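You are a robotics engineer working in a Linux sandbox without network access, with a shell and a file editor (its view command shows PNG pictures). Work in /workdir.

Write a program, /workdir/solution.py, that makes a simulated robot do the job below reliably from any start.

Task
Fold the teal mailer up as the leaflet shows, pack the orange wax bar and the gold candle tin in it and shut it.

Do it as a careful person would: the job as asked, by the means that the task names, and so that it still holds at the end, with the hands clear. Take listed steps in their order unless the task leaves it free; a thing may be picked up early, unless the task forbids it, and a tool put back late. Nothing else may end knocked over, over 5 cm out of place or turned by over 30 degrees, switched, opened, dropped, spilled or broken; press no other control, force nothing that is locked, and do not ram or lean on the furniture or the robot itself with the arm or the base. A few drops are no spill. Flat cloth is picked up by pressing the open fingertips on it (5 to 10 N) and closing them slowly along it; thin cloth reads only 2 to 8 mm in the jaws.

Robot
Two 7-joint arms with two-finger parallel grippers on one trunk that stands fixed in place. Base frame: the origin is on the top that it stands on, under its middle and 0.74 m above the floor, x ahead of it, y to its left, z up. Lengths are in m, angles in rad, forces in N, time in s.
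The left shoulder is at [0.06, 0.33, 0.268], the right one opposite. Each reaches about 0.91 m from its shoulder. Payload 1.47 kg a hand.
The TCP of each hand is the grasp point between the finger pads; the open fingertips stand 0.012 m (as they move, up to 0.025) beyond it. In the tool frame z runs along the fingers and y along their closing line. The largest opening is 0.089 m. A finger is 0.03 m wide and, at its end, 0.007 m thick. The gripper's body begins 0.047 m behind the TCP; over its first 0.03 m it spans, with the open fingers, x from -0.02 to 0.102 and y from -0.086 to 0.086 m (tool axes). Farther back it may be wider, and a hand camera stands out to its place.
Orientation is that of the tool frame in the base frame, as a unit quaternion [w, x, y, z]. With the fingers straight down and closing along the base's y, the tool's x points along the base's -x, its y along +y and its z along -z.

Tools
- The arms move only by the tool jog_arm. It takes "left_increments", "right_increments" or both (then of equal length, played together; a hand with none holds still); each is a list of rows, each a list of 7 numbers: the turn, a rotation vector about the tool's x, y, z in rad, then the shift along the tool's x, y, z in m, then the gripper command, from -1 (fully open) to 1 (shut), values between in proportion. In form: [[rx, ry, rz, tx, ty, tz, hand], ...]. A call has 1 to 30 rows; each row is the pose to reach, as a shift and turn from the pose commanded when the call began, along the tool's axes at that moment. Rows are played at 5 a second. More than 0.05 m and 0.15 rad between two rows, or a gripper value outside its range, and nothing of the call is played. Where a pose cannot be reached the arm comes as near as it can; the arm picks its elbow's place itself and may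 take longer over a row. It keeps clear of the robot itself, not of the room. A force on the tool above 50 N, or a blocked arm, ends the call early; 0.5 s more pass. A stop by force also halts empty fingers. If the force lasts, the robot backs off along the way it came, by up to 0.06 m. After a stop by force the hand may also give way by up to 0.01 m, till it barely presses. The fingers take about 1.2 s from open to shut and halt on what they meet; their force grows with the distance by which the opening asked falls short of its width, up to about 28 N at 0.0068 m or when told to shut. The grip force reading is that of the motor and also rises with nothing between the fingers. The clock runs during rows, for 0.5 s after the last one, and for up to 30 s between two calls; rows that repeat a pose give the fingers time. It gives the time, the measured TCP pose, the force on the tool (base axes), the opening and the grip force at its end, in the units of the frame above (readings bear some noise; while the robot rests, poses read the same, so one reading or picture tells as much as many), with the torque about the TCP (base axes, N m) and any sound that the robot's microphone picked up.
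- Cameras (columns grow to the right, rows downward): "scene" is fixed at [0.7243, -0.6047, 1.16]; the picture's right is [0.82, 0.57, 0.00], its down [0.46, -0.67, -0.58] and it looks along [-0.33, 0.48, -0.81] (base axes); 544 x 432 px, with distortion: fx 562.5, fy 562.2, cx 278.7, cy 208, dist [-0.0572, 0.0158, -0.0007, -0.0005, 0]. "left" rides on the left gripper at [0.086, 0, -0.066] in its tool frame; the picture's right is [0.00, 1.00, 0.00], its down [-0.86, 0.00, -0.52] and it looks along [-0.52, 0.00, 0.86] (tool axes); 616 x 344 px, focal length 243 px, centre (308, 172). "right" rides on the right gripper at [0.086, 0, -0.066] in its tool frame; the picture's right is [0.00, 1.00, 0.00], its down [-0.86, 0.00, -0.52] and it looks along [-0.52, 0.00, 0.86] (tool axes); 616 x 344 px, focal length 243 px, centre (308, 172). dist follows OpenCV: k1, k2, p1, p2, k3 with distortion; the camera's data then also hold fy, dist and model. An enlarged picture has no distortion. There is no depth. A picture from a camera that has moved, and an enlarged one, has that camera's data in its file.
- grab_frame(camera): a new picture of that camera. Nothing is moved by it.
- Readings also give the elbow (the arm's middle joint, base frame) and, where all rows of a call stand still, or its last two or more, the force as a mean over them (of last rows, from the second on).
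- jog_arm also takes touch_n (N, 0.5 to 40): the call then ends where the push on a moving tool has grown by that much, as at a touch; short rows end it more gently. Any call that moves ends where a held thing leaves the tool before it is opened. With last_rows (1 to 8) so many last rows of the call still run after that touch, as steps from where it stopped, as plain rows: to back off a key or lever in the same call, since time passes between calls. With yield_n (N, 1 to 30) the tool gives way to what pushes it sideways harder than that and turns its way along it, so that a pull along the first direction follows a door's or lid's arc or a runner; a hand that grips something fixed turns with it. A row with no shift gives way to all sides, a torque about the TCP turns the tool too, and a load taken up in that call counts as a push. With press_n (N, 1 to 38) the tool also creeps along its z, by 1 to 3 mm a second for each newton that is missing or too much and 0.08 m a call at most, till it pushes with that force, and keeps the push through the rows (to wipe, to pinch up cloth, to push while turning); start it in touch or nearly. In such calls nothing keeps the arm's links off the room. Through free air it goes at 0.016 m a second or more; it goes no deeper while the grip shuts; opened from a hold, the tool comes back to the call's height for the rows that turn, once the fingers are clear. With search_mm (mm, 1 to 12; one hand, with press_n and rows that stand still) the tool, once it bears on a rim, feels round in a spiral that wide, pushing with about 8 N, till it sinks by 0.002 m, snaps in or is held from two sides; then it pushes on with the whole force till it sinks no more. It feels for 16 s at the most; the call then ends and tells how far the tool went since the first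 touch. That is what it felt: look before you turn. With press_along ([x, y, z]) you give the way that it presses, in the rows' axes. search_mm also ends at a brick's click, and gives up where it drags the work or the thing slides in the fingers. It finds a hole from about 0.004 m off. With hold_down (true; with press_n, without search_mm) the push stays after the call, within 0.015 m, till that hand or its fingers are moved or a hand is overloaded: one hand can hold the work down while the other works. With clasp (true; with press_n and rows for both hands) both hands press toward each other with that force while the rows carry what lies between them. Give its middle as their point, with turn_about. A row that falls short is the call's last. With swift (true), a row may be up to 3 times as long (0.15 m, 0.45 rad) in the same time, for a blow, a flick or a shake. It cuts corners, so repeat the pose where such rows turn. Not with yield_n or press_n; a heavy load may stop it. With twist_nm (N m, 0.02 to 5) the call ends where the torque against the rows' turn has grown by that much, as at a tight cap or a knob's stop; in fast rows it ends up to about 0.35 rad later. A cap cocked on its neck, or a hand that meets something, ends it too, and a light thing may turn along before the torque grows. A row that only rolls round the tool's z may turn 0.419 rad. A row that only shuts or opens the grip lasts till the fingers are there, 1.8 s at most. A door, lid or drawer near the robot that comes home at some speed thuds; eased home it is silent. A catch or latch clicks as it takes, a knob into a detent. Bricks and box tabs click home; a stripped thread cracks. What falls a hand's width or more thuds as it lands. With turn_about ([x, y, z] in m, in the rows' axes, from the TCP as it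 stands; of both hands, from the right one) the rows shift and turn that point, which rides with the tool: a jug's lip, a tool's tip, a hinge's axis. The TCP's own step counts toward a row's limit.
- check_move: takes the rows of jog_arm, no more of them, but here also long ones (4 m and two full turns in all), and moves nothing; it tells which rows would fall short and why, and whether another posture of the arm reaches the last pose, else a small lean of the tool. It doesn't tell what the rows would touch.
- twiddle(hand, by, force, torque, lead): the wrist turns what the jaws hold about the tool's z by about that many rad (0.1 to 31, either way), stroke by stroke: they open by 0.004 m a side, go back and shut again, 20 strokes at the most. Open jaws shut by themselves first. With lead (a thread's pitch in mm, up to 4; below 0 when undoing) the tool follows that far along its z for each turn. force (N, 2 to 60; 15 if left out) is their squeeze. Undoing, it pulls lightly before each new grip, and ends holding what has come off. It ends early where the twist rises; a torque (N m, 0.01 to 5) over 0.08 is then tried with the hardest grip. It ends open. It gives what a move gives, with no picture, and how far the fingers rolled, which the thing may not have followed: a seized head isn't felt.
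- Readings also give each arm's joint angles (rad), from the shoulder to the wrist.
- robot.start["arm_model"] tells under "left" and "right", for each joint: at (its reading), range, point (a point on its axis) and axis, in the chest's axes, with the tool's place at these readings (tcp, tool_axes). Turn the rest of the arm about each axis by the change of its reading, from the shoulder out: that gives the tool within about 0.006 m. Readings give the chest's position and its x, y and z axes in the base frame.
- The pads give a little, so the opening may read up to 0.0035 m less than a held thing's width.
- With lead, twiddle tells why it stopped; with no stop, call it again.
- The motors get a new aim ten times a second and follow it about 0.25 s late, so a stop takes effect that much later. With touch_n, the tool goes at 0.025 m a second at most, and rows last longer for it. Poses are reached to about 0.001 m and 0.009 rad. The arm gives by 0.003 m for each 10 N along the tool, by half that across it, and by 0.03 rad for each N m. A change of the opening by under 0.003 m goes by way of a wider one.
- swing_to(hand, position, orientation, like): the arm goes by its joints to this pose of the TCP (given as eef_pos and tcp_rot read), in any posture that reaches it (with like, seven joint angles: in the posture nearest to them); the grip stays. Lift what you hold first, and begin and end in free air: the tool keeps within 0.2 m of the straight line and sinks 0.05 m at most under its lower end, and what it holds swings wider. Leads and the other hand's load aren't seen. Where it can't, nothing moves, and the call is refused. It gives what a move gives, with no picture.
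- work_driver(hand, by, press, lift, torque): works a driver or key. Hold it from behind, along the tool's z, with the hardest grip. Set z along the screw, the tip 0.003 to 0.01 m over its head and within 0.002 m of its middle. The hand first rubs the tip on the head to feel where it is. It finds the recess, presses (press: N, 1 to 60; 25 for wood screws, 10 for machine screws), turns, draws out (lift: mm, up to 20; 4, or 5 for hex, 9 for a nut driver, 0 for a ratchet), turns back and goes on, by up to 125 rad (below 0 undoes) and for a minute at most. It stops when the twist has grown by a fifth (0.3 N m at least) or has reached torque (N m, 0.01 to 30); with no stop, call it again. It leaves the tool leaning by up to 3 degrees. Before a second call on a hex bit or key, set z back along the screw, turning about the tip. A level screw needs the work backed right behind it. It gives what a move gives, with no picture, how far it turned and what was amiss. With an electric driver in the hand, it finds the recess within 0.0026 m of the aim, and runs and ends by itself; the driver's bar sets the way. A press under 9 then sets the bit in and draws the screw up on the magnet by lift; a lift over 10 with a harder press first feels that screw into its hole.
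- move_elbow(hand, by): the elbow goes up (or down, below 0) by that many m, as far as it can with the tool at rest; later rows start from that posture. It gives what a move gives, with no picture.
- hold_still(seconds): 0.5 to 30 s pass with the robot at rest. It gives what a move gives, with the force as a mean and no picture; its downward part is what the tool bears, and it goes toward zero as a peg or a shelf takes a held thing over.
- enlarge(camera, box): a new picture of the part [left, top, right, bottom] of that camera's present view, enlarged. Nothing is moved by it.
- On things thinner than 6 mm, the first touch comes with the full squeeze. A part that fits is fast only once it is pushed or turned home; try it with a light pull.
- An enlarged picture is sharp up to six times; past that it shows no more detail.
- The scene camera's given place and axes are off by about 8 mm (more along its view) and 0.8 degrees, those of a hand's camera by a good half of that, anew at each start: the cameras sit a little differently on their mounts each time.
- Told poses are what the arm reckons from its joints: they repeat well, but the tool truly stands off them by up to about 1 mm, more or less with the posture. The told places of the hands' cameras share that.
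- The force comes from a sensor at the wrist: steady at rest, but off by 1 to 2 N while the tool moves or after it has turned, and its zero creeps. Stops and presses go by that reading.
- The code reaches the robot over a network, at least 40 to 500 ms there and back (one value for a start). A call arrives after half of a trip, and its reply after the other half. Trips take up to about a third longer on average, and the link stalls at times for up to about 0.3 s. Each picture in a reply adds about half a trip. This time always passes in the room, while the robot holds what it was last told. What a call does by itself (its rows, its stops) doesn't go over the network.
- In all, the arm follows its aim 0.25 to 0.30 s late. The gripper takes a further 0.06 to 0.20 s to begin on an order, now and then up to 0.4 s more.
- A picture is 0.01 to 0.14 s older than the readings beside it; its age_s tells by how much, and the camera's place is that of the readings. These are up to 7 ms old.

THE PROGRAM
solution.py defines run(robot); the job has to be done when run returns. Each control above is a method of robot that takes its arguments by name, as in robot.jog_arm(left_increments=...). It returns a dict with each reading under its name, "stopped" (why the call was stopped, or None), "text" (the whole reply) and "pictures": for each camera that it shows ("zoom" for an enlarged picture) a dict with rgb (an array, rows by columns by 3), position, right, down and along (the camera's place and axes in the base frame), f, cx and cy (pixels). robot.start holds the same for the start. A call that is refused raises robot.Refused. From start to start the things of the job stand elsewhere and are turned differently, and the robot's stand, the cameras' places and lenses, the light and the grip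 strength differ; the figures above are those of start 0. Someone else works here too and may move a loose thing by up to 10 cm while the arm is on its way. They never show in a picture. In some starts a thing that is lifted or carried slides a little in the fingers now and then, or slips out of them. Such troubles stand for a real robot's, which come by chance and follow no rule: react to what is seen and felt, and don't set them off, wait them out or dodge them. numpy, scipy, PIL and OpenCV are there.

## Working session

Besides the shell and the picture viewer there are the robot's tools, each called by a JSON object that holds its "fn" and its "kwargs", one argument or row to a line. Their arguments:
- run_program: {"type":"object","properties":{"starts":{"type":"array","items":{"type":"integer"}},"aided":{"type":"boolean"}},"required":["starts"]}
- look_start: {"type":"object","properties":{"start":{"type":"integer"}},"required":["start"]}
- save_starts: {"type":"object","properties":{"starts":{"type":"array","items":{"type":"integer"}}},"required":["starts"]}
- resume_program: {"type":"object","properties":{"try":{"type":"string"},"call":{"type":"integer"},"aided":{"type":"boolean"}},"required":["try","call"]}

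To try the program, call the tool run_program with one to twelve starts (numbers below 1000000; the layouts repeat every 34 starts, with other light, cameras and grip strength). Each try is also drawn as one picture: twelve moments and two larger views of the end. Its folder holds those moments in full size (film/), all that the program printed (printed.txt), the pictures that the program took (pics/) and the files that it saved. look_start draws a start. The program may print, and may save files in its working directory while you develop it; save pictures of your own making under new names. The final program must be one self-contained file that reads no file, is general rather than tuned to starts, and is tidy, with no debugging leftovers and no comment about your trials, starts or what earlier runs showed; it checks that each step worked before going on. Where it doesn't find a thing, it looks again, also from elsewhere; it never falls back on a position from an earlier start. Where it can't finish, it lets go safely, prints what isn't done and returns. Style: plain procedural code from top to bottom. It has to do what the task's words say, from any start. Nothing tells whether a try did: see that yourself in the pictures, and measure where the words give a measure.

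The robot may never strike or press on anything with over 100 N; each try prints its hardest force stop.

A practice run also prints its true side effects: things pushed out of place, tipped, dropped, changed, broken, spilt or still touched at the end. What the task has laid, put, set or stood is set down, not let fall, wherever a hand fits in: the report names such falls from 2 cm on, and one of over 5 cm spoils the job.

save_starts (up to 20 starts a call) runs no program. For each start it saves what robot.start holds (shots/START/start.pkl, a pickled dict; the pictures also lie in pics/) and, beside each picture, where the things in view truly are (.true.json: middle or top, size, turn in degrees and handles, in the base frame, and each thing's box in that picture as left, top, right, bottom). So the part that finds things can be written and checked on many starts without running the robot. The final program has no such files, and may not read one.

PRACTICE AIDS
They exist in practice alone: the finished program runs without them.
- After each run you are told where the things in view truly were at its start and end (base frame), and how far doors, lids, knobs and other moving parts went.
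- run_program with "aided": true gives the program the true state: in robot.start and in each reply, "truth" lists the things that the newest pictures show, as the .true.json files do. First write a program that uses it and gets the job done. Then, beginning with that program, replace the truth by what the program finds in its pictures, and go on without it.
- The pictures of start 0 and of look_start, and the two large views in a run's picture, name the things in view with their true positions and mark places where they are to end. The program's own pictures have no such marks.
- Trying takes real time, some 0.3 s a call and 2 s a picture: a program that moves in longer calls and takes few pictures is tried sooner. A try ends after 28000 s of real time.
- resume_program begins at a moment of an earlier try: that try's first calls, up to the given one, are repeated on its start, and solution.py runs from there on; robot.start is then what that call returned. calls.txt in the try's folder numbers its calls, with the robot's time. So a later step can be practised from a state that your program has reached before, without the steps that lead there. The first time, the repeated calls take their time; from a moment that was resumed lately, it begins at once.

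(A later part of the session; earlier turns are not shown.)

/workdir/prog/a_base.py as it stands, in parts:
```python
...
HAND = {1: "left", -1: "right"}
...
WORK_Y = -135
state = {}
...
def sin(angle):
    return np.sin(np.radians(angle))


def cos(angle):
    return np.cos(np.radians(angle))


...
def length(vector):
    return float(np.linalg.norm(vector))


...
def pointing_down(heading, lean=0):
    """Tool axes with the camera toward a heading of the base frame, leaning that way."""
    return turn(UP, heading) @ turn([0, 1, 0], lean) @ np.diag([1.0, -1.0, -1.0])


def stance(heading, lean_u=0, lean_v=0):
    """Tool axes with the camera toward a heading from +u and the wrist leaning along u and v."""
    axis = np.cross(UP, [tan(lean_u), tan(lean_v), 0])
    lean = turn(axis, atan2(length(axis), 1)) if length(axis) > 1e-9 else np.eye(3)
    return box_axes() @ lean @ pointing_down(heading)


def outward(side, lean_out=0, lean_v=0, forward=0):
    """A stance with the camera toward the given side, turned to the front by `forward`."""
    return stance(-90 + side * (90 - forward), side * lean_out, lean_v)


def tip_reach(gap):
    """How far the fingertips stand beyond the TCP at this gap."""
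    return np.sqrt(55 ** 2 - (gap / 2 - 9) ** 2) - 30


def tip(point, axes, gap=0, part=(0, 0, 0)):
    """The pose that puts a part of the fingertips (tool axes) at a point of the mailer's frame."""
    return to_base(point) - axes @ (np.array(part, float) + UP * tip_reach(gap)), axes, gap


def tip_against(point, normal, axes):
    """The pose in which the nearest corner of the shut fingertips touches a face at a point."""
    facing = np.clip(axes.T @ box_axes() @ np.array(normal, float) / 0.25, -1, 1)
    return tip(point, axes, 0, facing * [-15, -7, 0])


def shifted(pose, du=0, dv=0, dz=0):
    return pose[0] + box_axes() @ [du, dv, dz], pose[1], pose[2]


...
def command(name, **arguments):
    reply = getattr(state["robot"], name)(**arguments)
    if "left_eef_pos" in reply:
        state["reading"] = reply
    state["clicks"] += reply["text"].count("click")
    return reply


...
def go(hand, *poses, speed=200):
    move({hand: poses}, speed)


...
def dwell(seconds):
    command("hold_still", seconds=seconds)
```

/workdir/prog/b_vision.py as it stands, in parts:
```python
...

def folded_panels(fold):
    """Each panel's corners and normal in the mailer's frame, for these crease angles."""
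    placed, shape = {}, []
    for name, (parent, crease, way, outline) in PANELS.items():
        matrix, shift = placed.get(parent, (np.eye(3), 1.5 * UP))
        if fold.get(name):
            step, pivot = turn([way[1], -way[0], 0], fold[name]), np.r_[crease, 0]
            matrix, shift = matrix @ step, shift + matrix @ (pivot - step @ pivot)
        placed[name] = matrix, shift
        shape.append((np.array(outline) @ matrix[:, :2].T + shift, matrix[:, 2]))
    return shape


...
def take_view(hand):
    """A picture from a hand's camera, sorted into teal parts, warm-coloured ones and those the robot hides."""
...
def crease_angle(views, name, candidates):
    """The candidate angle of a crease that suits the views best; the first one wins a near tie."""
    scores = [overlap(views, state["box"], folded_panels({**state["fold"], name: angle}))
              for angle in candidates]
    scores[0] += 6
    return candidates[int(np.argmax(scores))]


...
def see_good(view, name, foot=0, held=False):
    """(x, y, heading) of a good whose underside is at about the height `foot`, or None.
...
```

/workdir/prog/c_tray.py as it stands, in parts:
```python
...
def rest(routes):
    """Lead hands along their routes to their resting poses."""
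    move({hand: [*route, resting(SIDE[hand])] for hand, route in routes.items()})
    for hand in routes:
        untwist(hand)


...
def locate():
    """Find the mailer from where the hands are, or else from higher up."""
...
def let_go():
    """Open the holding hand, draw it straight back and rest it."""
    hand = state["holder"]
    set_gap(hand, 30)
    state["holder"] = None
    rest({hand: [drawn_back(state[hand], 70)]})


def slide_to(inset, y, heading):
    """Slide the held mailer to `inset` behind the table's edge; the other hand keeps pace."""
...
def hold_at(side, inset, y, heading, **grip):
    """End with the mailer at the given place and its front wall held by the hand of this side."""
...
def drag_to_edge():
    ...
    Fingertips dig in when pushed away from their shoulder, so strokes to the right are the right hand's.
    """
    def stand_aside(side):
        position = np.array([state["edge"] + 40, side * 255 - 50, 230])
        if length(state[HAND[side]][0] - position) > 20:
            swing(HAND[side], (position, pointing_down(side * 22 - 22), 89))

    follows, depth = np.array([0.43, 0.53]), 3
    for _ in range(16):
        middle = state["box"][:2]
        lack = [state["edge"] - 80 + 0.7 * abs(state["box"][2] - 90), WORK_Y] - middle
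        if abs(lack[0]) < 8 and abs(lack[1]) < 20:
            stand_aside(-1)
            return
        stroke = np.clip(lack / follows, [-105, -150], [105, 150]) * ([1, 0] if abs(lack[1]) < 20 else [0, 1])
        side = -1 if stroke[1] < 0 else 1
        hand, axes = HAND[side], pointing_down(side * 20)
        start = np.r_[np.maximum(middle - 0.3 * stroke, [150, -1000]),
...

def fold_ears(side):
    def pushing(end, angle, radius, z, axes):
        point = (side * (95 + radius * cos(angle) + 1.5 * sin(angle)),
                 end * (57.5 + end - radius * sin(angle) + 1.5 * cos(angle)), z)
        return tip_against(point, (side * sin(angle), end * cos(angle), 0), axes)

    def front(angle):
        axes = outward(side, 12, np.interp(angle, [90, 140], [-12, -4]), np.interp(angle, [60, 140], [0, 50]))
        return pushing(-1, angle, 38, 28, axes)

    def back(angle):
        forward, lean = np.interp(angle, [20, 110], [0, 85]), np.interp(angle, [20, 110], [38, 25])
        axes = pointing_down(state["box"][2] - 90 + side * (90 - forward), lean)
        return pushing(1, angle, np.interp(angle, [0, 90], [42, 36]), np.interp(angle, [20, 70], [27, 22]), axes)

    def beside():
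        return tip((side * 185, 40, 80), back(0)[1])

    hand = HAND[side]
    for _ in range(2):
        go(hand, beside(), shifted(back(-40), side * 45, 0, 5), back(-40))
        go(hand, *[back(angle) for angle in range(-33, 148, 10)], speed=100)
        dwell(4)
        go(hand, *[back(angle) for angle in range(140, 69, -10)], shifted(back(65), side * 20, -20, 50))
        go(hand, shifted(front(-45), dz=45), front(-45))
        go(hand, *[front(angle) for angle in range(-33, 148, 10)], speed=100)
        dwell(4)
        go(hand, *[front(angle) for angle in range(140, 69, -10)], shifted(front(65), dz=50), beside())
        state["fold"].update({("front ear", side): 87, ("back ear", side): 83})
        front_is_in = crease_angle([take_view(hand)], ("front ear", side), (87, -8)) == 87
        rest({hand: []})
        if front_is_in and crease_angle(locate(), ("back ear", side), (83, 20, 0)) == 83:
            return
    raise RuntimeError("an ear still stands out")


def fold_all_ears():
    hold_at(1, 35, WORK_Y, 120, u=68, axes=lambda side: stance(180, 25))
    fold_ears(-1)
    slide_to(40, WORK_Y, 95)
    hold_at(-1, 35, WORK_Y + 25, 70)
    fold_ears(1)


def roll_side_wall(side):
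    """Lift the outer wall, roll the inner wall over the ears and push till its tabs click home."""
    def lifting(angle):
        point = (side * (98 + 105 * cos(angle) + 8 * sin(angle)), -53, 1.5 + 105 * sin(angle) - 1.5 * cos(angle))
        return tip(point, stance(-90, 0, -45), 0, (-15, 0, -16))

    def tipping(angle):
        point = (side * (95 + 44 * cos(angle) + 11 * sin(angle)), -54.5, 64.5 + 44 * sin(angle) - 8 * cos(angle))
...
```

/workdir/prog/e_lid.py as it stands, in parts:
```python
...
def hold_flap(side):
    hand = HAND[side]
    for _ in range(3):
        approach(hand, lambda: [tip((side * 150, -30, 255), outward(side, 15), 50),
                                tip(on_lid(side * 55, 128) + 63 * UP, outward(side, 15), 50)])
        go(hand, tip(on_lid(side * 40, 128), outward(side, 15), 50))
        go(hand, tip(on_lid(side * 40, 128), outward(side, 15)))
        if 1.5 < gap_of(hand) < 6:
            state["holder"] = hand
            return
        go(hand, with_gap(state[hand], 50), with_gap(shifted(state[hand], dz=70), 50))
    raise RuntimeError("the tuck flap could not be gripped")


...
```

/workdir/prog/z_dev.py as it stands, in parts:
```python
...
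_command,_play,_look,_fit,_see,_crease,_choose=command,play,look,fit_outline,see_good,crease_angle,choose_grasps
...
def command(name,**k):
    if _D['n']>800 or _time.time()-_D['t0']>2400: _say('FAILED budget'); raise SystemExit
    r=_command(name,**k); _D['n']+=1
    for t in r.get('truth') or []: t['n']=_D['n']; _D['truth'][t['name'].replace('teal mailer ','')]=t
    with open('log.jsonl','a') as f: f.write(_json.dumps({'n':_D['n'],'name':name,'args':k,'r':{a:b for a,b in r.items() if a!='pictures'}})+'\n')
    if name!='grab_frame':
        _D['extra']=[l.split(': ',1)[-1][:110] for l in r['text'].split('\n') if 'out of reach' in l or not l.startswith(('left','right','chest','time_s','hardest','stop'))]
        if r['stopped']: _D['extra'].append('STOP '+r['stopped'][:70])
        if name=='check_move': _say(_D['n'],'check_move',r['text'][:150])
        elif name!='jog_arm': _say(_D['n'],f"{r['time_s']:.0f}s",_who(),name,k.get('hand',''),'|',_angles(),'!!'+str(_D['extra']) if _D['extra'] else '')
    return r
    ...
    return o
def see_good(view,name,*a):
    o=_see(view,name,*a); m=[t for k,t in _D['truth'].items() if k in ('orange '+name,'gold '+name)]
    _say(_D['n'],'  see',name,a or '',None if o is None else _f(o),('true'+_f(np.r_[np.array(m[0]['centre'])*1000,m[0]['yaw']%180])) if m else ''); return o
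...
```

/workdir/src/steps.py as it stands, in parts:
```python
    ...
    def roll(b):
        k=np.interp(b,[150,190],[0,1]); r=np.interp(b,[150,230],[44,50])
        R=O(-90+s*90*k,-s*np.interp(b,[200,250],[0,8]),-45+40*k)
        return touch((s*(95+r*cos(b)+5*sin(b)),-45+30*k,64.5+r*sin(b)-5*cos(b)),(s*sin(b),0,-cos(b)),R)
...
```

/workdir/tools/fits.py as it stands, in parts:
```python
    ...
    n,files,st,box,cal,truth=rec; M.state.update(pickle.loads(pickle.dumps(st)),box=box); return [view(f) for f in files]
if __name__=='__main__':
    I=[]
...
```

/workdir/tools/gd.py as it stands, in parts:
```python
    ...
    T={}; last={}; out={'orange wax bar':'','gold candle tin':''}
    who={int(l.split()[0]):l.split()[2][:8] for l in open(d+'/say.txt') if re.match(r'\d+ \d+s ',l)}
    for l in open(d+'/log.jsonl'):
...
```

View /workdir/runs/059_start15/film/09_218s.png

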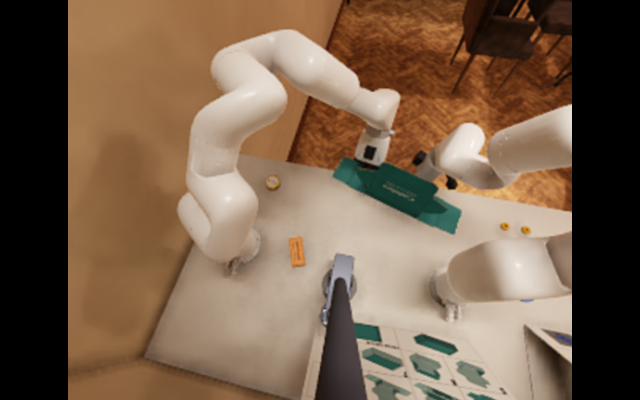

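```bash
cd /workdir && cat tools/hand.py; cat tools/dry.py | head -80
```

```text
import sys,pickle,glob; sys.path.insert(0,'src')
from lib0 import *
I=[]
for f in sorted(glob.glob('runs/021*/hand*.pkl')+glob.glob('runs/021*/*/hand*.pkl')):
    c,(p,R),g=pickle.load(open(f,'rb')); im=c['rgb'][:,:,::-1].copy(); k=760/im.shape[1]; im=cv2.resize(im,None,fx=k,fy=k,interpolation=cv2.INTER_CUBIC)
    im=(255*(im/255.)**0.6).astype(np.uint8)
    ax=0 if '-90' in f else 1
    for a in range(-120,121,20):
        for z in range(-200,41,20):
            q=project(c,p+R[:,ax]*a/1000+R[:,2]*z/1000)[0]*k
            cv2.circle(im,tuple(int(x) for x in q),1,(0,255,0),-1)
            if a==-120: cv2.putText(im,str(z),(int(q[0])-35,int(q[1])),0,0.4,(0,0,255))
            if z==40: cv2.putText(im,str(a),(int(q[0])-10,int(q[1])+12),0,0.4,(0,0,255))
    I.append(im); print(f,c['rgb'].shape)
cv2.imwrite('view/a.png',np.vstack([np.hstack(I[:2]),np.hstack(I[2:])]))
import sys,json,glob,os,importlib.util
sp=importlib.util.spec_from_file_location('sol','/workdir/solution.py'); M=importlib.util.module_from_spec(sp); sp.loader.exec_module(M)
import numpy as np
from scipy.spatial.transform import Rotation as Rot
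L=[json.loads(l) for l in open(glob.glob(f'/workdir/runs/{sys.argv[1]}*/log.jsonl')[0])]
r0=[d['r'] for d in L if d['n']==int(sys.argv[2])][0]
os.makedirs('/tmp/dry',exist_ok=True); os.chdir('/tmp/dry')
for f in glob.glob('*'): os.remove(f)
def follow(h,q,p,R,n=3):
    for i in range(n):
        Pn,A,t,Q=M.chain(h,q); e=np.r_[p-t,0.3*Rot.from_matrix(R@Q.T).as_rotvec()]
        J=np.vstack([np.cross(A,t-Pn).T,0.3*A.T]); q=q+J.T@np.linalg.solve(J@J.T+1e-5*np.eye(6),e)
    return q
class Rb:
    Refused=RuntimeError
    def __init__(s):
        s.start=r0; s.q={h:np.array(r0[h+'_joint angles']) for h in M.HANDS}; s.g={h:r0[h+'_finger_gap'] for h in M.HANDS}; s.n=0
    def rep(s):
        r=dict(stopped=None,text='',time_s=0); s.n+=1
        for h in M.HANDS:
            _,_,p,R=M.chain(h,s.q[h]); x,y,z,w=Rot.from_matrix(R).as_quat()
            r.update({h+'_eef_pos':p.tolist(),h+'_tcp_rot':[w,x,y,z],h+'_force':[0,0,20.],h+'_torque':[0,0,0],h+'_finger_gap':s.g[h],h+'_gripper_force':0,h+'_joint angles':s.q[h].tolist()})
        return r
    def jog_arm(s,**k):
        M.true_box=lambda:None
        for h in M.HANDS:
            if h+'_increments' in k:
                q=s.q[h]; _,_,p0,R0=M.chain(h,q); Q=[q]
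                for row in k[h+'_increments']: q=follow(h,q,p0+R0@row[3:6],R0@Rot.from_rotvec(row[:3]).as_matrix()); Q.append(q)
                s.q[h]=q; Q=np.array(Q); s.g[h]=(1-row[6])*0.0445; lim=np.array(M.S['model'][h]['range'])
                bad=[j+1 for j in range(7) if Q[:,j].min()<lim[j,0]+.1 or Q[:,j].max()>lim[j,1]-.15]
                print(s.n+1,h[0],M.fmt(q),'J6min %.2f step %.2f'%(Q[:,5].min(),np.abs(np.diff(Q,axis=0)).max()),'LIMIT %s'%bad if bad else '')
        return s.rep()
    def swing_to(s,hand,position,orientation,like):
        s.q[hand]=np.array(like); print(s.n+1,hand[0],'swing',M.fmt(like)); return s.rep()
    def hold_still(s,seconds): return s.rep()
M.snap=lambda c:None; M.zoom=lambda *a:None
M.run(Rb())
```

```bash
cd /workdir && python tools/hand.py
```

```text
runs/021_start5/hand-90_0.pkl (344, 616, 3)
runs/021_start5/hand0_0.045.pkl (344, 616, 3)
runs/021_start5/hand0_0.089.pkl (344, 616, 3)
runs/021_start5/hand0_0.pkl (344, 616, 3)
```

View /workdir/view/a.png

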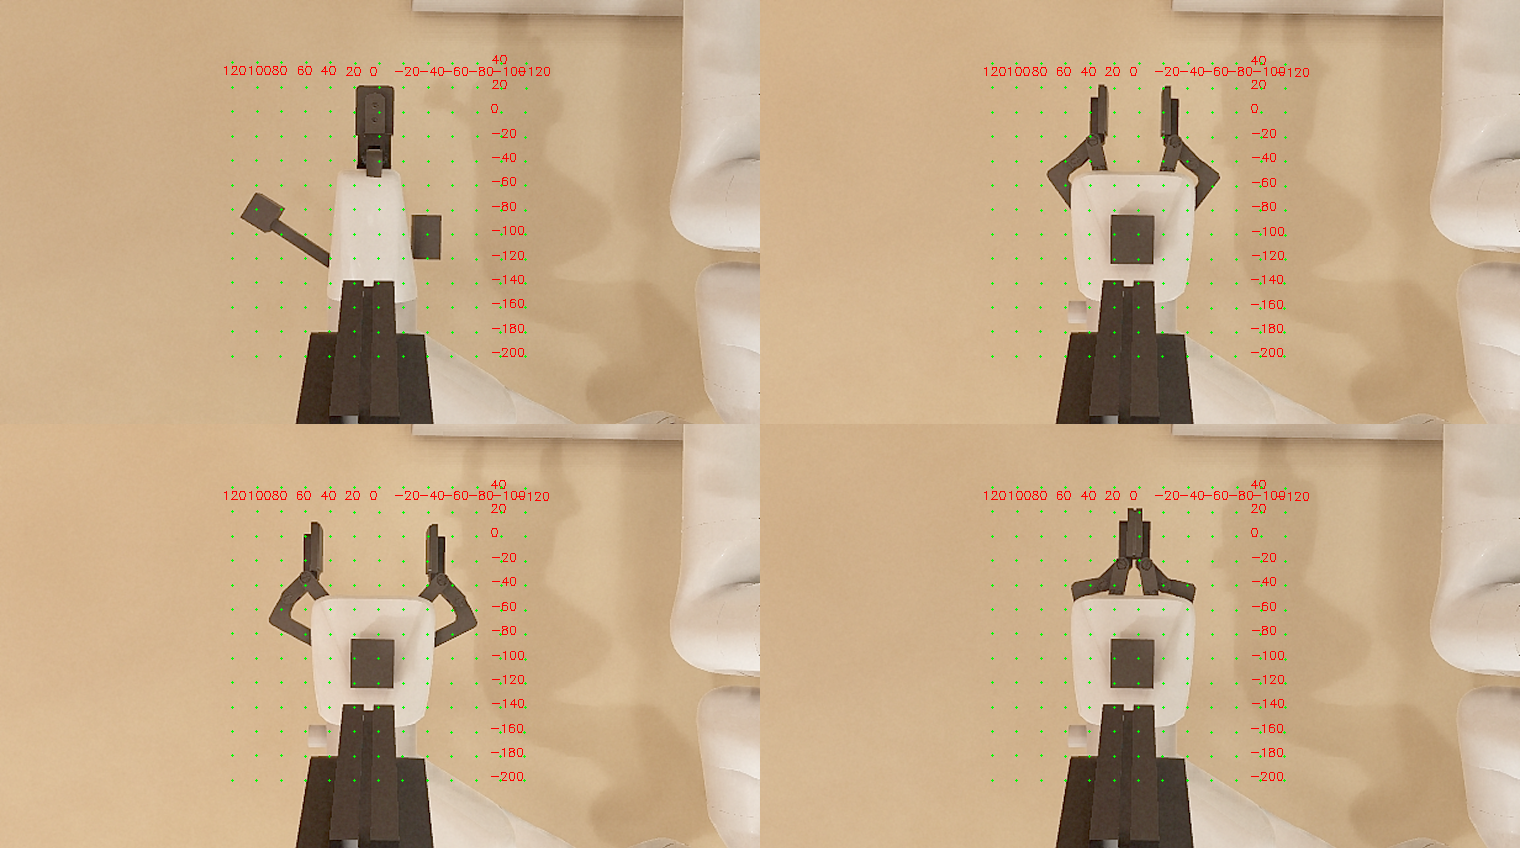

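```bash
cd /workdir && cat > tools/line.py <<'P'
import json,sys,glob,numpy as np
from scipy.spatial.transform import Rotation as R
run,n,h=sys.argv[1],int(sys.argv[2]),sys.argv[3]
L={d['n']:d['r'] for d in map(json.loads,open(glob.glob(f'runs/{run}*/log.jsonl')[0]))}
np.set_printoptions(precision=1,suppress=True)
a,b=L[n-1],L[n]
F=np.array(b[h+'_force'])-a[h+'_force']; T=(np.array(b[h+'_torque'])-a[h+'_torque'])*1000
w,x,y,z=b[h+'_tcp_rot']; Q=R.from_quat([x,y,z,w]).as_matrix(); p=np.array(b[h+'_eef_pos'])*1000
r=np.cross(F,T)/(F@F); d=F/np.linalg.norm(F)
m=[t for t in b['truth'] if t['name']=='teal mailer'][0]; B=R.from_euler('z',m['yaw'],degrees=True).as_matrix(); c=np.array(m['centre'])*1000
print('F',F,'T',T,'pitch',F@T/(F@F),'Fbox',B.T@F,'tip box',B.T@(p+Q[:,2]*25-c))
for s in range(-60,61,15): print(s,'tool',Q.T@(r+s*d),'box',B.T@(p+r+s*d-c))
print({t['name'][12:]:round(t['now']) for t in b['truth'] if 'now' in t})
P
python tools/line.py 059_start15 132 left; python tools/line.py 059_start23 130 right
```

```text
F [13.7 21.4  2.8] T [-900.  560. 1360.] pitch 5.29770922278841 Fbox [24.5 -6.8  2.8] tip box [125.    2.4  10.9]
-60 tool [  9.1  79.7 -41. ] box [ 50.4 -41.7  68.2]
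-45 tool [ 13.3  65.9 -45. ] box [ 64.7 -45.7  69.9]
-30 tool [ 17.5  52.1 -49. ] box [ 79.1 -49.7  71.5]
-15 tool [ 21.7  38.2 -53. ] box [ 93.5 -53.7  73.2]
0 tool [ 26.   24.4 -57. ] box [107.8 -57.7  74.8]
15 tool [ 30.2  10.6 -61. ] box [122.2 -61.8  76.5]
30 tool [ 34.4  -3.3 -65. ] box [136.5 -65.8  78.1]
45 tool [ 38.6 -17.1 -69. ] box [150.9 -69.8  79.7]
60 tool [ 42.8 -30.9 -73. ] box [165.3 -73.8  81.4]
{'right outer wall': -2, 'front wall': 90, 'right back ear': 65, 'right wall top': 1, 'right front ear': -3, 'left front ear': 85, 'right inner wall': 0, 'left back ear': 80, 'right lid wing': -4, 'left outer wall': 2, 'back wall': 88, 'lid': 0}
F [ 18.8 -26.1   2. ] T [  890.   520. -1750.] pitch -0.3273479998074432 Fbox [-31.6  -6.    2. ] tip box [-126.2    0.9   11.9]
-60 tool [ 22.5 -74.3 -39.3] box [-56.5 -51.3  62.7]
-45 tool [ 25.4 -59.9 -42. ] box [-71.2 -54.1  63.6]
-30 tool [ 28.4 -45.4 -44.8] box [-85.9 -56.9  64.5]
-15 tool [ 31.3 -31.  -47.5] box [-100.6  -59.7   65.4]
0 tool [ 34.3 -16.5 -50.2] box [-115.3  -62.5   66.4]
15 tool [ 37.3  -2.1 -52.9] box [-130.   -65.3   67.3]
30 tool [ 40.2  12.4 -55.7] box [-144.7  -68.1   68.2]
45 tool [ 43.2  26.8 -58.4] box [-159.4  -70.9   69.2]
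60 tool [ 46.1  41.3 -61.1] box [-174.2  -73.7   70.1]
{'left outer wall': -4, 'left back ear': 64, 'left front ear': -2, 'left wall top': 0, 'front wall': 91, 'right front ear': -1, 'left inner wall': 0, 'right outer wall': 3, 'left lid wing': 0, 'right wall top': 1, 'back wall': 89, 'right back ear': -13}
```

```bash
cd /workdir && cat > tools/audit.py <<'P'
"""audit.py RUN [limit]: clearance of gripper body parts to panels that stay put in each logged call"""
import sys,json,glob,re,numpy as np
from scipy.spatial.transform import Rotation as R
from scipy.spatial import cKDTree
import cv2
ns={}; exec(open('/workdir/prog/a_base.py').read()+open('/workdir/prog/b_vision.py').read(),ns)
def box(x,y,z,s=4):
    g=np.stack(np.meshgrid(*[np.linspace(a,b,int(abs(b-a)/s)+2) for a,b in (x,y,z)],indexing='ij'),-1)
    m=np.ones(g.shape[:3],bool); m[1:-1,1:-1,1:-1]=False; return g[m]
def parts(gap):
    g=gap/2; r=ns['tip_reach'](gap)-25; yo=np.interp(gap,[0,45,89],[50,70,85]); zo=np.interp(gap,[0,45,89],[-37,-50,-68])
    link=np.vstack([np.array([[x,s*(g+15+(yo-g-15)*k),(-24+r)*(1-k)+zo*k] for k in np.linspace(0,1,12) for x in (-6,0,6)]) for s in (1,-1)])
    body=box((-22,22),(-50,50),(-150,-49),5); body[:,0]*=1+(-49-body[:,2])/220
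    wrist=np.array([[45*np.cos(a),45*np.sin(a),z] for a in np.linspace(0,6.28,30) for z in range(-260,-149,10)])
    knuckle=np.vstack([box((-15,15),(s*(g+2),s*(g+18)),(-45+r,-20+r)) for s in (1,-1)])
    return dict(link=link,body=body,lump=box((-47,-25),(-17,17),(-120,-85),6),cam=box((76,108),(-22,22),(-98,-66),6),wrist=wrist,knuckle=knuckle)
NAMES={'front wall':'front','back wall':'back','lid':'lid','tuck flap':'flap'}
for w,s in (('left',-1),('right',1)):
    for a,b in (('front ear','front ear'),('back ear','back ear'),('outer wall','outer'),('wall top','top'),('inner wall','inner'),('lid wing','wing')): NAMES[w+' '+a]=(b,s)
def dist(P,c,n):
    d=(P-c[0])@n; e1=(c[1]-c[0])/np.linalg.norm(c[1]-c[0]); e2=np.cross(n,e1); Q=np.c_[(P-c[0])@e1,(P-c[0])@e2]; C=np.c_[(c-c[0])@e1,(c-c[0])@e2]
    from matplotlib.path import Path
    D=np.roll(C,-1,0)-C; t=np.clip(((Q[:,None]-C)*D).sum(2)/(D*D).sum(1),0,1); e=np.linalg.norm(Q[:,None]-C-t[...,None]*D,axis=2).min(1)
    e[Path(C).contains_points(Q)]=0
    return np.hypot(e,np.maximum(abs(d)-1.5,0)).min()
try: import matplotlib
except ImportError:
    def dist(P,c,n):
        d=(P-c[0])@n; e1=(c[1]-c[0])/np.linalg.norm(c[1]-c[0]); e2=np.cross(n,e1); Q=np.c_[(P-c[0])@e1,(P-c[0])@e2]; C=np.c_[(c-c[0])@e1,(c-c[0])@e2]
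        C=cv2.convexHull(C.astype(np.float32))[:,0].astype(float)
        D=np.roll(C,-1,0)-C; W=Q[:,None]-C; t=np.clip((W*D).sum(2)/(D*D).sum(1),0,1); e=np.linalg.norm(W-t[...,None]*D,axis=2).min(1)
        s=W[...,0]*D[:,1]-W[...,1]*D[:,0]; e[(s>0).all(1)|(s<0).all(1)]=0
        return np.hypot(e,np.maximum(abs(d)-1.5,0)).min()
def clear(poses,fold,skip=(),limit=12):
    """poses in box frame"""
    out={}; shape=dict(zip(ns['PANELS'],ns['folded_panels'](fold)))
    for i,(p,Q,gap) in enumerate(poses):
        for pn,P in parts(gap).items():
            P=P@Q.T+p; lo,hi=P.min(0),P.max(0)
            for name,(c,n) in shape.items():
                if name in skip or (c.min(0)>hi+limit).any() or (c.max(0)<lo-limit).any(): continue
                d=dist(P,c,n)
                if d<min(limit,out.get((pn,name),(99,))[0]): out[pn,name]=(d,i)
    return out
def nm(n): return n if isinstance(n,str) else n[0].replace(' ','')+'+-'[n[1]<0]
def fmt(o): return ' '.join(f'{p}/{nm(n)}={d:.0f}@{i}' for (p,n),(d,i) in sorted(o.items(),key=lambda x:x[1]))
if __name__=='__main__':
    d=glob.glob(f'/workdir/runs/{sys.argv[1]}*')[0]; limit=float(sys.argv[2]) if len(sys.argv)>2 else 8
    who={int(l.split()[0]):l.split()[2] for l in open(d+'/say.txt') if re.match(r'\d+ \d+s',l)}
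    T={}; prev=None
    for L in map(json.loads,open(d+'/log.jsonl')):
        A=dict(T); T.update({t['name'].replace('teal mailer ',''):t for t in L['r'].get('truth') or []})
        if L['name']=='jog_arm' and prev and 'teal mailer' in A:
            m,m2=A['teal mailer'],T['teal mailer']
            if m['tilt']<2 and np.linalg.norm(np.subtract(m['centre'],m2['centre']))<0.004 and abs(m['yaw']-m2['yaw'])<3:
                fold={v:A[k]['now'] for k,v in NAMES.items() if k in A}
                skip={v for k,v in NAMES.items() if k in A and abs(A[k]['now']-T[k]['now'])>12}
                for n,(par,*_) in ns['PANELS'].items():
                    if par in skip: skip.add(n)
                B=R.from_euler('z',m['yaw'],degrees=True).as_matrix(); c=np.array(m['centre'])*[1000,1000,0]
                for h in ('left','right'):
                    rows=L['args'].get(h+'_increments')
                    if not rows: continue
                    w,x,y,z=prev[h+'_tcp_rot']; Q=R.from_quat([x,y,z,w]).as_matrix(); p=np.array(prev[h+'_eef_pos'])*1000
                    rows=np.array([[0]*6+[rows[0][6]]]+rows); k=np.linspace(0,len(rows)-1,3*len(rows)-2)
                    rows=np.array([np.interp(k,range(len(rows)),col) for col in rows.T]).T
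                    poses=[(B.T@(p+Q@r[3:6]*1000-c),B.T@Q@R.from_rotvec(r[:3]).as_matrix(),max((1-r[6])*44.5,min(prev[h+'_finger_gap'],L['r'][h+'_finger_gap'])*1000)) for r in rows]
                    o=clear(poses,fold,skip,limit)
                    if o: print(L['n'],who.get(L['n']),h[0],len(poses),fmt(o))
        if 'left_eef_pos' in L['r']: prev=L['r']
P
time python tools/audit.py 058_start22 9
```

```text
50 hold_front l 4 knuckle/front=9@0
89 hold_front l 4 knuckle/front=0@0 knuckle/frontear+=1@0 link/front=8@0
93 fold_ears r 28 body/wing-=6@27
94 fold_ears r 82 body/front=4@56 body/frontear-=6@49 body/wing-=8@0
96 fold_ears r 43 body/front=5@27 body/frontear-=7@34
98 fold_ears r 58 knuckle/front=4@51
100 fold_ears r 43 knuckle/front=4@7
107 let_go l 73 knuckle/front=7@0 knuckle/frontear+=7@0
113 hold_front r 4 knuckle/front=3@0
118 fold_ears l 28 body/wing+=4@27
119 fold_ears l 82 body/front=5@56 body/wing+=5@0 body/frontear+=7@49
121 fold_ears l 43 body/front=5@27 body/frontear+=7@34
123 fold_ears l 58 knuckle/front=3@51
125 fold_ears l 43 knuckle/front=4@7
143 roll_side_wa l 7 knuckle/inner+=0@6 knuckle/top+=1@6 knuckle/outer+=6@6 knuckle/frontear+=7@6 link/front=9@0
144 roll_side_wa l 4 knuckle/inner+=2@3 knuckle/top+=3@3 knuckle/frontear+=9@3
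145 roll_side_wa l 4 knuckle/inner+=3@3 knuckle/top+=4@3
157 hold_front l 4 knuckle/front=3@0
158 slide_to l 4 knuckle/front=3@0
166 roll_side_wa r 4 knuckle/inner-=1@3 knuckle/top-=2@3 knuckle/outer-=8@3 knuckle/frontear-=8@3
180 let_go l 4 knuckle/top+=1@0 knuckle/inner+=2@0 knuckle/outer+=6@0 knuckle/frontear+=7@0
181 let_go l 16 knuckle/inner+=1@0 knuckle/top+=1@0 knuckle/frontear+=7@0 knuckle/outer+=7@0
186 hold_front l 4 knuckle/front=3@0
200 pick_up r 31 cam/wing+=9@22
247 hold_front r 4 knuckle/front=3@0
259 hold_flap r 4 knuckle/flap=2@0
272 hold_flap l 4 knuckle/flap=2@0
real	0m7.392s
user	0m7.483s
sys	0m0.068s
```

```bash
cd /workdir && cat > /tmp/e.py <<'P'
import sys; sys.path.insert(0,'tools'); sys.argv=sys.argv[:1]
from audit import *
globals().update({k:ns[k] for k in ('tip_against','pointing_down','sin','cos','state','outward')})
state['box']=np.zeros(3); side=1
def pushing(end, angle, radius, z, axes):
    point = (side * (95 + radius * cos(angle) + 1.5 * sin(angle)), end * (57.5 + end - radius * sin(angle) + 1.5 * cos(angle)), z)
    return tip_against(point, (side * sin(angle), end * cos(angle), 0), axes)
for z0,z1,l0,l1,a0,a1,f1 in [(27,22,38,25,20,110,85),(27,27,38,25,20,110,85),(27,30,38,25,20,110,85),(25,28,38,20,20,90,85),(25,28,40,18,10,90,85),(25,30,40,18,20,100,85),(25,32,40,22,20,100,85),(25,32,40,25,0,90,85)]:
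    def back(angle):
        forward, lean = np.interp(angle, [a0, a1], [0, f1]), np.interp(angle, [20, a1], [l0, l1])
        axes = pointing_down(state["box"][2] - 90 + side * (90 - forward), lean)
        return pushing(1, angle, np.interp(angle, [0, 90], [42, 36]), np.interp(angle, [20, 70], [z0, z1]), axes)
    A=list(range(0,151,5))
    print((z0,z1,l0,l1,a0,a1,f1),fmt({k:(d,A[i]) for k,(d,i) in clear([back(a) for a in A],{'front':90,'back':90,'lid':2},{('back ear',1)},16).items()}))
P
python /tmp/e.py
```

```text
(27, 22, 38, 25, 20, 110, 85) body/front=5@85 body/frontear+=6@75 link/frontear+=14@75 link/front=14@80
(27, 27, 38, 25, 20, 110, 85) body/front=10@85 body/frontear+=11@75 link/front=15@80 link/frontear+=16@75
(27, 30, 38, 25, 20, 110, 85) body/front=13@85 body/frontear+=14@70
(25, 28, 38, 20, 20, 90, 85) 
(25, 28, 40, 18, 10, 90, 85) lump/wing+=14@150 lump/lid=14@150
(25, 30, 40, 18, 20, 100, 85) lump/wing+=14@150 lump/lid=14@150
(25, 32, 40, 22, 20, 100, 85) 
(25, 32, 40, 25, 0, 90, 85) 
```

```bash
cd /workdir && for s in 5 10 11 7 6 23 29; do echo "## $s"; grep '^==' runs/059_start$s/say.txt | cut -d' ' -f2,5 | tr '\n' ';'; echo; sed -n '/^== 1/,/^== 2/p' runs/059_start$s/say.txt | grep -E '^==|feel_to' | cut -c1-130; done
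```

```text
## 5
0 0;1 10;2 93;3 130;4 173;5 222;
== 1 raise_front_wall call 10 edge 401.0 M(247 -39 2 86 0) bar(118 197 9 -126 0) tin(239 288 10 115 0)
16 28s feel_to R e(138 8 6) | M(249 -49 2 86 0) !!['STOP stopped in row 5 (right hand): the force on the tool changed by as muc']
23 34s feel_to R e(145 9 5) | M(250 -54 2 86 0) !!['STOP stopped in row 4 (right hand): the force on the tool changed by as muc']
30 44s feel_to R e(73 5 3) | M(256 -94 2 84 0) !!['STOP stopped in row 17 (right hand): the force on the tool changed by as mu']
37 51s feel_to R e(56 6 3) | M(259 -107 2 83 0) !!['STOP stopped in row 7 (right hand): the force on the tool changed by as muc']
44 58s feel_to R e(43 5 3) | M(260 -113 2 83 0) !!['STOP stopped in row 4 (right hand): the force on the tool changed by as muc']
51 65s feel_to R e(17 1 3) | M(264 -126 2 82 0) !!['STOP stopped in row 8 (right hand): the force on the tool changed by as muc']
61 81s feel_to L e(-9 66 2) | M(277 -128 2 82 0) !!['STOP stopped in row 9 (left hand): the force on the tool changed by as much']
68 88s feel_to L e(-9 68 1) | M(290 -130 2 83 0) !!['STOP stopped in row 9 (left hand): the force on the tool changed by as much']
75 98s feel_to L Fl(2 3 7) | M(320 -134 2 83 0) 
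== 2 raise_back_wall call 93 edge 401.0 F=84 fe-=-6 fe+=-6 M(319 -134 2 83 0) bar(118 197 9 -126 0) tin(239 288 10 115 0)
## 10
0 0;1 10;2 94;3 144;4 188;5 234;
== 1 raise_front_wall call 10 edge 403.0 M(263 -40 2 102 0) bar(346 266 9 85 0) tin(101 129 10 -174 0)
16 30s feel_to Fl(-7 0 -2) R e(124 -27 6) | M(266 -56 2 101 0) !!['STOP stopped in row 7 (right hand): the force on the tool chang
23 38s feel_to Fl(-7 0 -2) R e(139 -29 5) | M(268 -63 2 101 0) !!['STOP stopped in row 4 (right hand): the force on the tool chang
30 45s feel_to Fl(-7 1 -2) R e(117 -24 3) | M(270 -75 2 101 0) !!['STOP stopped in row 6 (right hand): the force on the tool chang
37 54s feel_to Fl(-7 0 -2) R e(80 -15 3) | M(272 -93 2 100 0) !!['STOP stopped in row 9 (right hand): the force on the tool change
44 61s feel_to Fl(-7 0 -2) R e(67 -13 3) | M(274 -102 2 99 0) !!['STOP stopped in row 6 (right hand): the force on the tool change
51 70s feel_to Fl(-7 0 -2) R e(8 -2 3) | M(279 -133 1 98 0) !!['STOP stopped in row 13 (right hand): the force on the tool changed
61 87s feel_to L e(12 81 2) | M(288 -134 2 98 0) !!['STOP stopped in row 7 (left hand): the force on the tool changed by as much']
68 98s feel_to L e(2 7 2) | M(321 -138 2 98 0) !!['STOP stopped in row 19 (left hand): the force on the tool changed by as muc']
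75 105s feel_to L | M(328 -138 2 98 0) 
== 2 raise_back_wall call 94 edge 403.0 F=84 fe-=-6 fe+=-6 M(327 -139 2 98 0) bar(346 266 9 85 0) tin(101 129 10 -174 0)
## 11
0 0;1 10;2 86;3 135;4 180;5 224;
== 1 raise_front_wall call 10 edge 301.0 M(166 -48 2 104 0) bar(221 314 9 -111 0) tin(5 158 10 -2 0)
16 28s feel_to R e(144 -36 6) | M(166 -52 2 104 0) !!['STOP stopped in row 3 (right hand): the force on the tool changed by as muc
23 35s feel_to R e(120 -30 4) | M(168 -66 2 104 0) !!['STOP stopped in row 8 (right hand): the force on the tool changed by as muc
30 42s feel_to R e(106 -26 3) | M(169 -79 2 103 0) !!['STOP stopped in row 7 (right hand): the force on the tool changed by as muc
37 50s feel_to R e(76 -18 3) | M(171 -94 2 103 0) !!['STOP stopped in row 8 (right hand): the force on the tool changed by as muc'
44 57s feel_to R e(40 -9 3) q(1.1 -0.3 0.0 3.0 0.0 0.4 1.4) | M(174 -112 2 102 0) !!['STOP stopped in row 10 (right hand): the for
51 65s feel_to R e(2 -0 3) q(1.0 -0.4 0.0 3.1 0.0 0.4 1.4) Fr(4 2 9) | M(177 -130 2 101 0) 
61 82s feel_to L e(9 43 2) | M(206 -134 2 101 0) !!['STOP stopped in row 14 (left hand): the force on the tool changed by as muc']
68 90s feel_to L e(1 5 2) | M(229 -137 2 101 0) !!['STOP stopped in row 11 (left hand): the force on the tool changed by as muc']
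== 2 raise_back_wall call 86 edge 301.0 F=82 M(228 -139 2 100 0) bar(221 314 9 -111 0) tin(5 158 10 -2 0)
## 7
0 0;1 10;2 92;3 130;4 176;5 221;
== 1 raise_front_wall call 10 edge 351.0 M(202 -67 2 68 0) bar(62 224 9 -45 0) tin(222 341 10 115 0)
16 27s feel_to R e(119 48 6) | M(203 -70 2 68 0) !!['STOP stopped in row 4 (right hand): the force on the tool changed by as muc']
23 34s feel_to R e(87 35 4) | M(206 -88 2 67 0) !!['STOP stopped in row 9 (right hand): the force on the tool changed by as muc']
30 42s feel_to R e(32 13 3) | M(210 -112 2 67 0) !!['STOP stopped in row 13 (right hand): the force on the tool changed by as mu']
37 50s feel_to R e(2 -0 3) q(0.9 -0.3 0.0 3.1 0.0 0.4 1.2) Fr(2 3 7) | M(215 -131 2 66 0) 
47 66s feel_to L e(-14 33 1) | M(245 -135 2 67 0) !!['STOP stopped in row 15 (left hand): the force on the tool changed by as muc'
54 74s feel_to L e(-23 53 1) | M(262 -137 2 67 0) !!['STOP stopped in row 9 (left hand): the force on the tool changed by as much'
61 80s feel_to L e(-17 41 2) | M(267 -138 2 67 0) !!['STOP stopped in row 5 (left hand): the force on the tool changed by as much'
68 87s feel_to L e(-8 20 1) | M(278 -139 2 67 0) !!['STOP stopped in row 7 (left hand): the force on the tool changed by as much']
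75 93s feel_to L | M(287 -140 2 67 0) 
== 2 raise_back_wall call 92 edge 351.0 F=82 M(287 -140 2 67 0) bar(62 224 9 -45 0) tin(222 341 10 115 0)
## 6
0 0;1 10;2 87;3 125;4 169;5 213;
== 1 raise_front_wall call 10 edge 402.0 M(230 -27 2 98 0) bar(55 193 9 -69 0) tin(208 320 10 -18 0)
16 25s feel_to R e(134 -19 6) | M(232 -37 2 98 0) !!['[0.433, 1.138]', 'STOP stopped in row 6 (right hand): the force on the tool 
23 31s feel_to R e(141 -21 5) | M(233 -43 2 97 0) !!['[0.433, 1.138]', 'STOP stopped in row 4 (right hand): the force on the tool 
30 41s feel_to R e(57 -8 3) | M(239 -87 2 96 0) !!['[0.433, 1.138]', 'STOP stopped in row 20 (right hand): the force on the tool c
37 47s feel_to R e(85 -9 3) | M(241 -93 2 95 0) !!['[0.433, 1.138]', 'STOP stopped in row 4 (right hand): the force on the tool ch
44 55s feel_to R e(10 -1 3) | M(247 -127 2 94 0) !!['[0.433, 1.138]', 'STOP stopped in row 17 (right hand): the force on the tool 
54 72s feel_to L e(4 55 2) | M(270 -129 2 94 0) !!['[0.433, 1.138]', 'STOP stopped in row 11 (left hand): the force on the tool ch
61 81s feel_to L | M(317 -133 2 94 0) !!['[0.433, 1.138]']
68 88s feel_to L Fl(0 2 6) | M(325 -134 2 94 0) !!['[0.433, 1.138]']
== 2 raise_back_wall call 87 edge 402.0 F=84 fe-=-6 fe+=-6 M(324 -134 2 94 0) bar(55 193 9 -69 0) tin(208 320 10 -18 0)
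## 23
0 0;1 10;2 70;3 120;4 163;
== 1 raise_front_wall call 10 edge 403.0 M(233 -142 2 118 0) bar(233 194 9 -3 0) tin(283 277 10 53 0)
16 26s feel_to L e(44 86 3) | M(238 -144 2 118 0) !!['STOP stopped in row 4 (left hand): the force on the tool changed by as much'
23 32s feel_to L e(46 89 2) | M(241 -145 2 118 0) !!['STOP stopped in row 3 (left hand): the force on the tool changed by as much'
30 40s feel_to L e(18 31 2) | M(273 -147 2 117 0) !!['STOP stopped in row 16 (left hand): the force on the tool changed by as muc'
37 48s feel_to L e(23 43 2) | M(297 -149 2 117 0) !!['STOP stopped in row 13 (left hand): the force on the tool changed by as muc'
44 56s feel_to L e(20 38 2) | M(324 -151 2 116 0) !!['STOP stopped in row 13 (left hand): the force on the tool changed by as muc'
51 63s feel_to L | M(344 -152 2 116 0) 
== 2 raise_back_wall call 70 edge 403.0 F=83 M(343 -156 2 115 0) bar(233 194 9 -3 0) tin(283 277 10 53 0)
## 29
0 0;1 10;2 71;3 110;4 153;5 196;
== 1 raise_front_wall call 10 edge 352.0 M(226 -2 2 58 0) bar(216 284 9 167 0) tin(279 361 10 -87 0)
16 31s feel_to R e(124 77 7) | M(227 -7 2 58 0) !!['STOP stopped in row 4 (right hand): the force on the tool changed by as muc']
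23 39s feel_to R e(126 80 5) | M(227 -10 2 57 0) !!['STOP stopped in row 3 (right hand): the force on the tool changed by as muc']
30 53s feel_to R e(6 3 3) | M(237 -85 2 54 0) !!['STOP stopped in row 29 (right hand): the force on the tool changed by as mu']
37 64s feel_to R e(16 11 3) | M(243 -121 2 53 0) !!['STOP stopped in row 16 (right hand): the force on the tool changed by as mu']
47 85s feel_to L | M(274 -125 2 54 0) 
54 95s feel_to L | M(292 -126 2 55 0) 
== 2 raise_back_wall call 71 edge 352.0 F=86 fe-=-11 fe+=-11 M(292 -126 2 55 0) bar(216 284 9 167 0) tin(279 361 10 -87 0)
```

```bash
cd /workdir && python - <<'P'
import sys; sys.path.insert(0,'tools'); from ed import *
rep("def see_good(view,name,*a):\n    o=_see(view,name,*a)","def see_good(view,name,*a,**kw):\n    o=_see(view,name,*a,**kw)")
rep("'hardest','stop'))","'hardest','stop','head'))")
rep("    for _ in range(16):\n        middle","    for _ in range(24):\n        middle")
fn('fold_ears','''
def fold_ears(side):
    """Sweep the back ear and then the front ear of one side in; tells whether both stay in."""
    def pushing(end, angle, radius, axes):
        point = (side * (95 + radius * cos(angle) + 1.5 * sin(angle)),
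                 end * (57.5 + end - radius * sin(angle) + 1.5 * cos(angle)), 28)
        return tip_against(point, (side * sin(angle), end * cos(angle), 0), axes)

    def front(angle):
        axes = outward(side, 12, np.interp(angle, [90, 140], [-12, -4]), np.interp(angle, [60, 140], [0, 50]))
        return pushing(-1, angle, 38, axes)

    def back(angle):
        forward, lean = np.interp(angle, [20, 100], [0, 85]), np.interp(angle, [20, 95], [39, 22])
        axes = pointing_down(state["box"][2] - 90 + side * (90 - forward), lean)
        return pushing(1, angle, np.interp(angle, [0, 90], [42, 36]), axes)

    def beside():
        return tip((side * 185, 40, 80), back(0)[1])

    hand, before = HAND[side], state["box"]
    go(hand, beside(), shifted(back(-40), side * 45, 0, 5), back(-40))
    go(hand, *[back(angle) for angle in range(-33, 148, 10)], speed=100)
    dwell(4)
    go(hand, *[back(angle) for angle in range(140, 69, -10)], shifted(back(65), side * 20, -20, 50))
    go(hand, shifted(front(-45), dz=45), front(-45))
    go(hand, *[front(angle) for angle in range(-33, 148, 10)], speed=100)
    dwell(4)
    go(hand, *[front(angle) for angle in range(140, 69, -10)], shifted(front(65), dz=50), beside())
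    state["fold"].update({("front ear", side): 87, ("back ear", side): 83})
    near = take_view(hand)
    rest({hand: []})
    return (crease_angle(locate(), ("back ear", side), (83, 20, 0)) == 83
            and crease_angle([near], ("front ear", side), (87, -8)) == 87 and length(state["box"] - before) < 9)
''')
fn('fold_all_ears','''
def fold_all_ears():
    holds = {-1: dict(y=WORK_Y, heading=120, u=68, axes=lambda side: stance(180, 25)),
             1: dict(y=WORK_Y + 25, heading=70)}
    for side, hold in holds.items():
        for _ in range(3):
            hold_at(-side, 35, **hold)
            folded = fold_ears(side)
            slide_to(37, WORK_Y, 93)
            if folded:
                break
            let_go()
        else:
            raise RuntimeError("an ear still stands out")
''')
P
tools/mk
```

```text
(no output)
```

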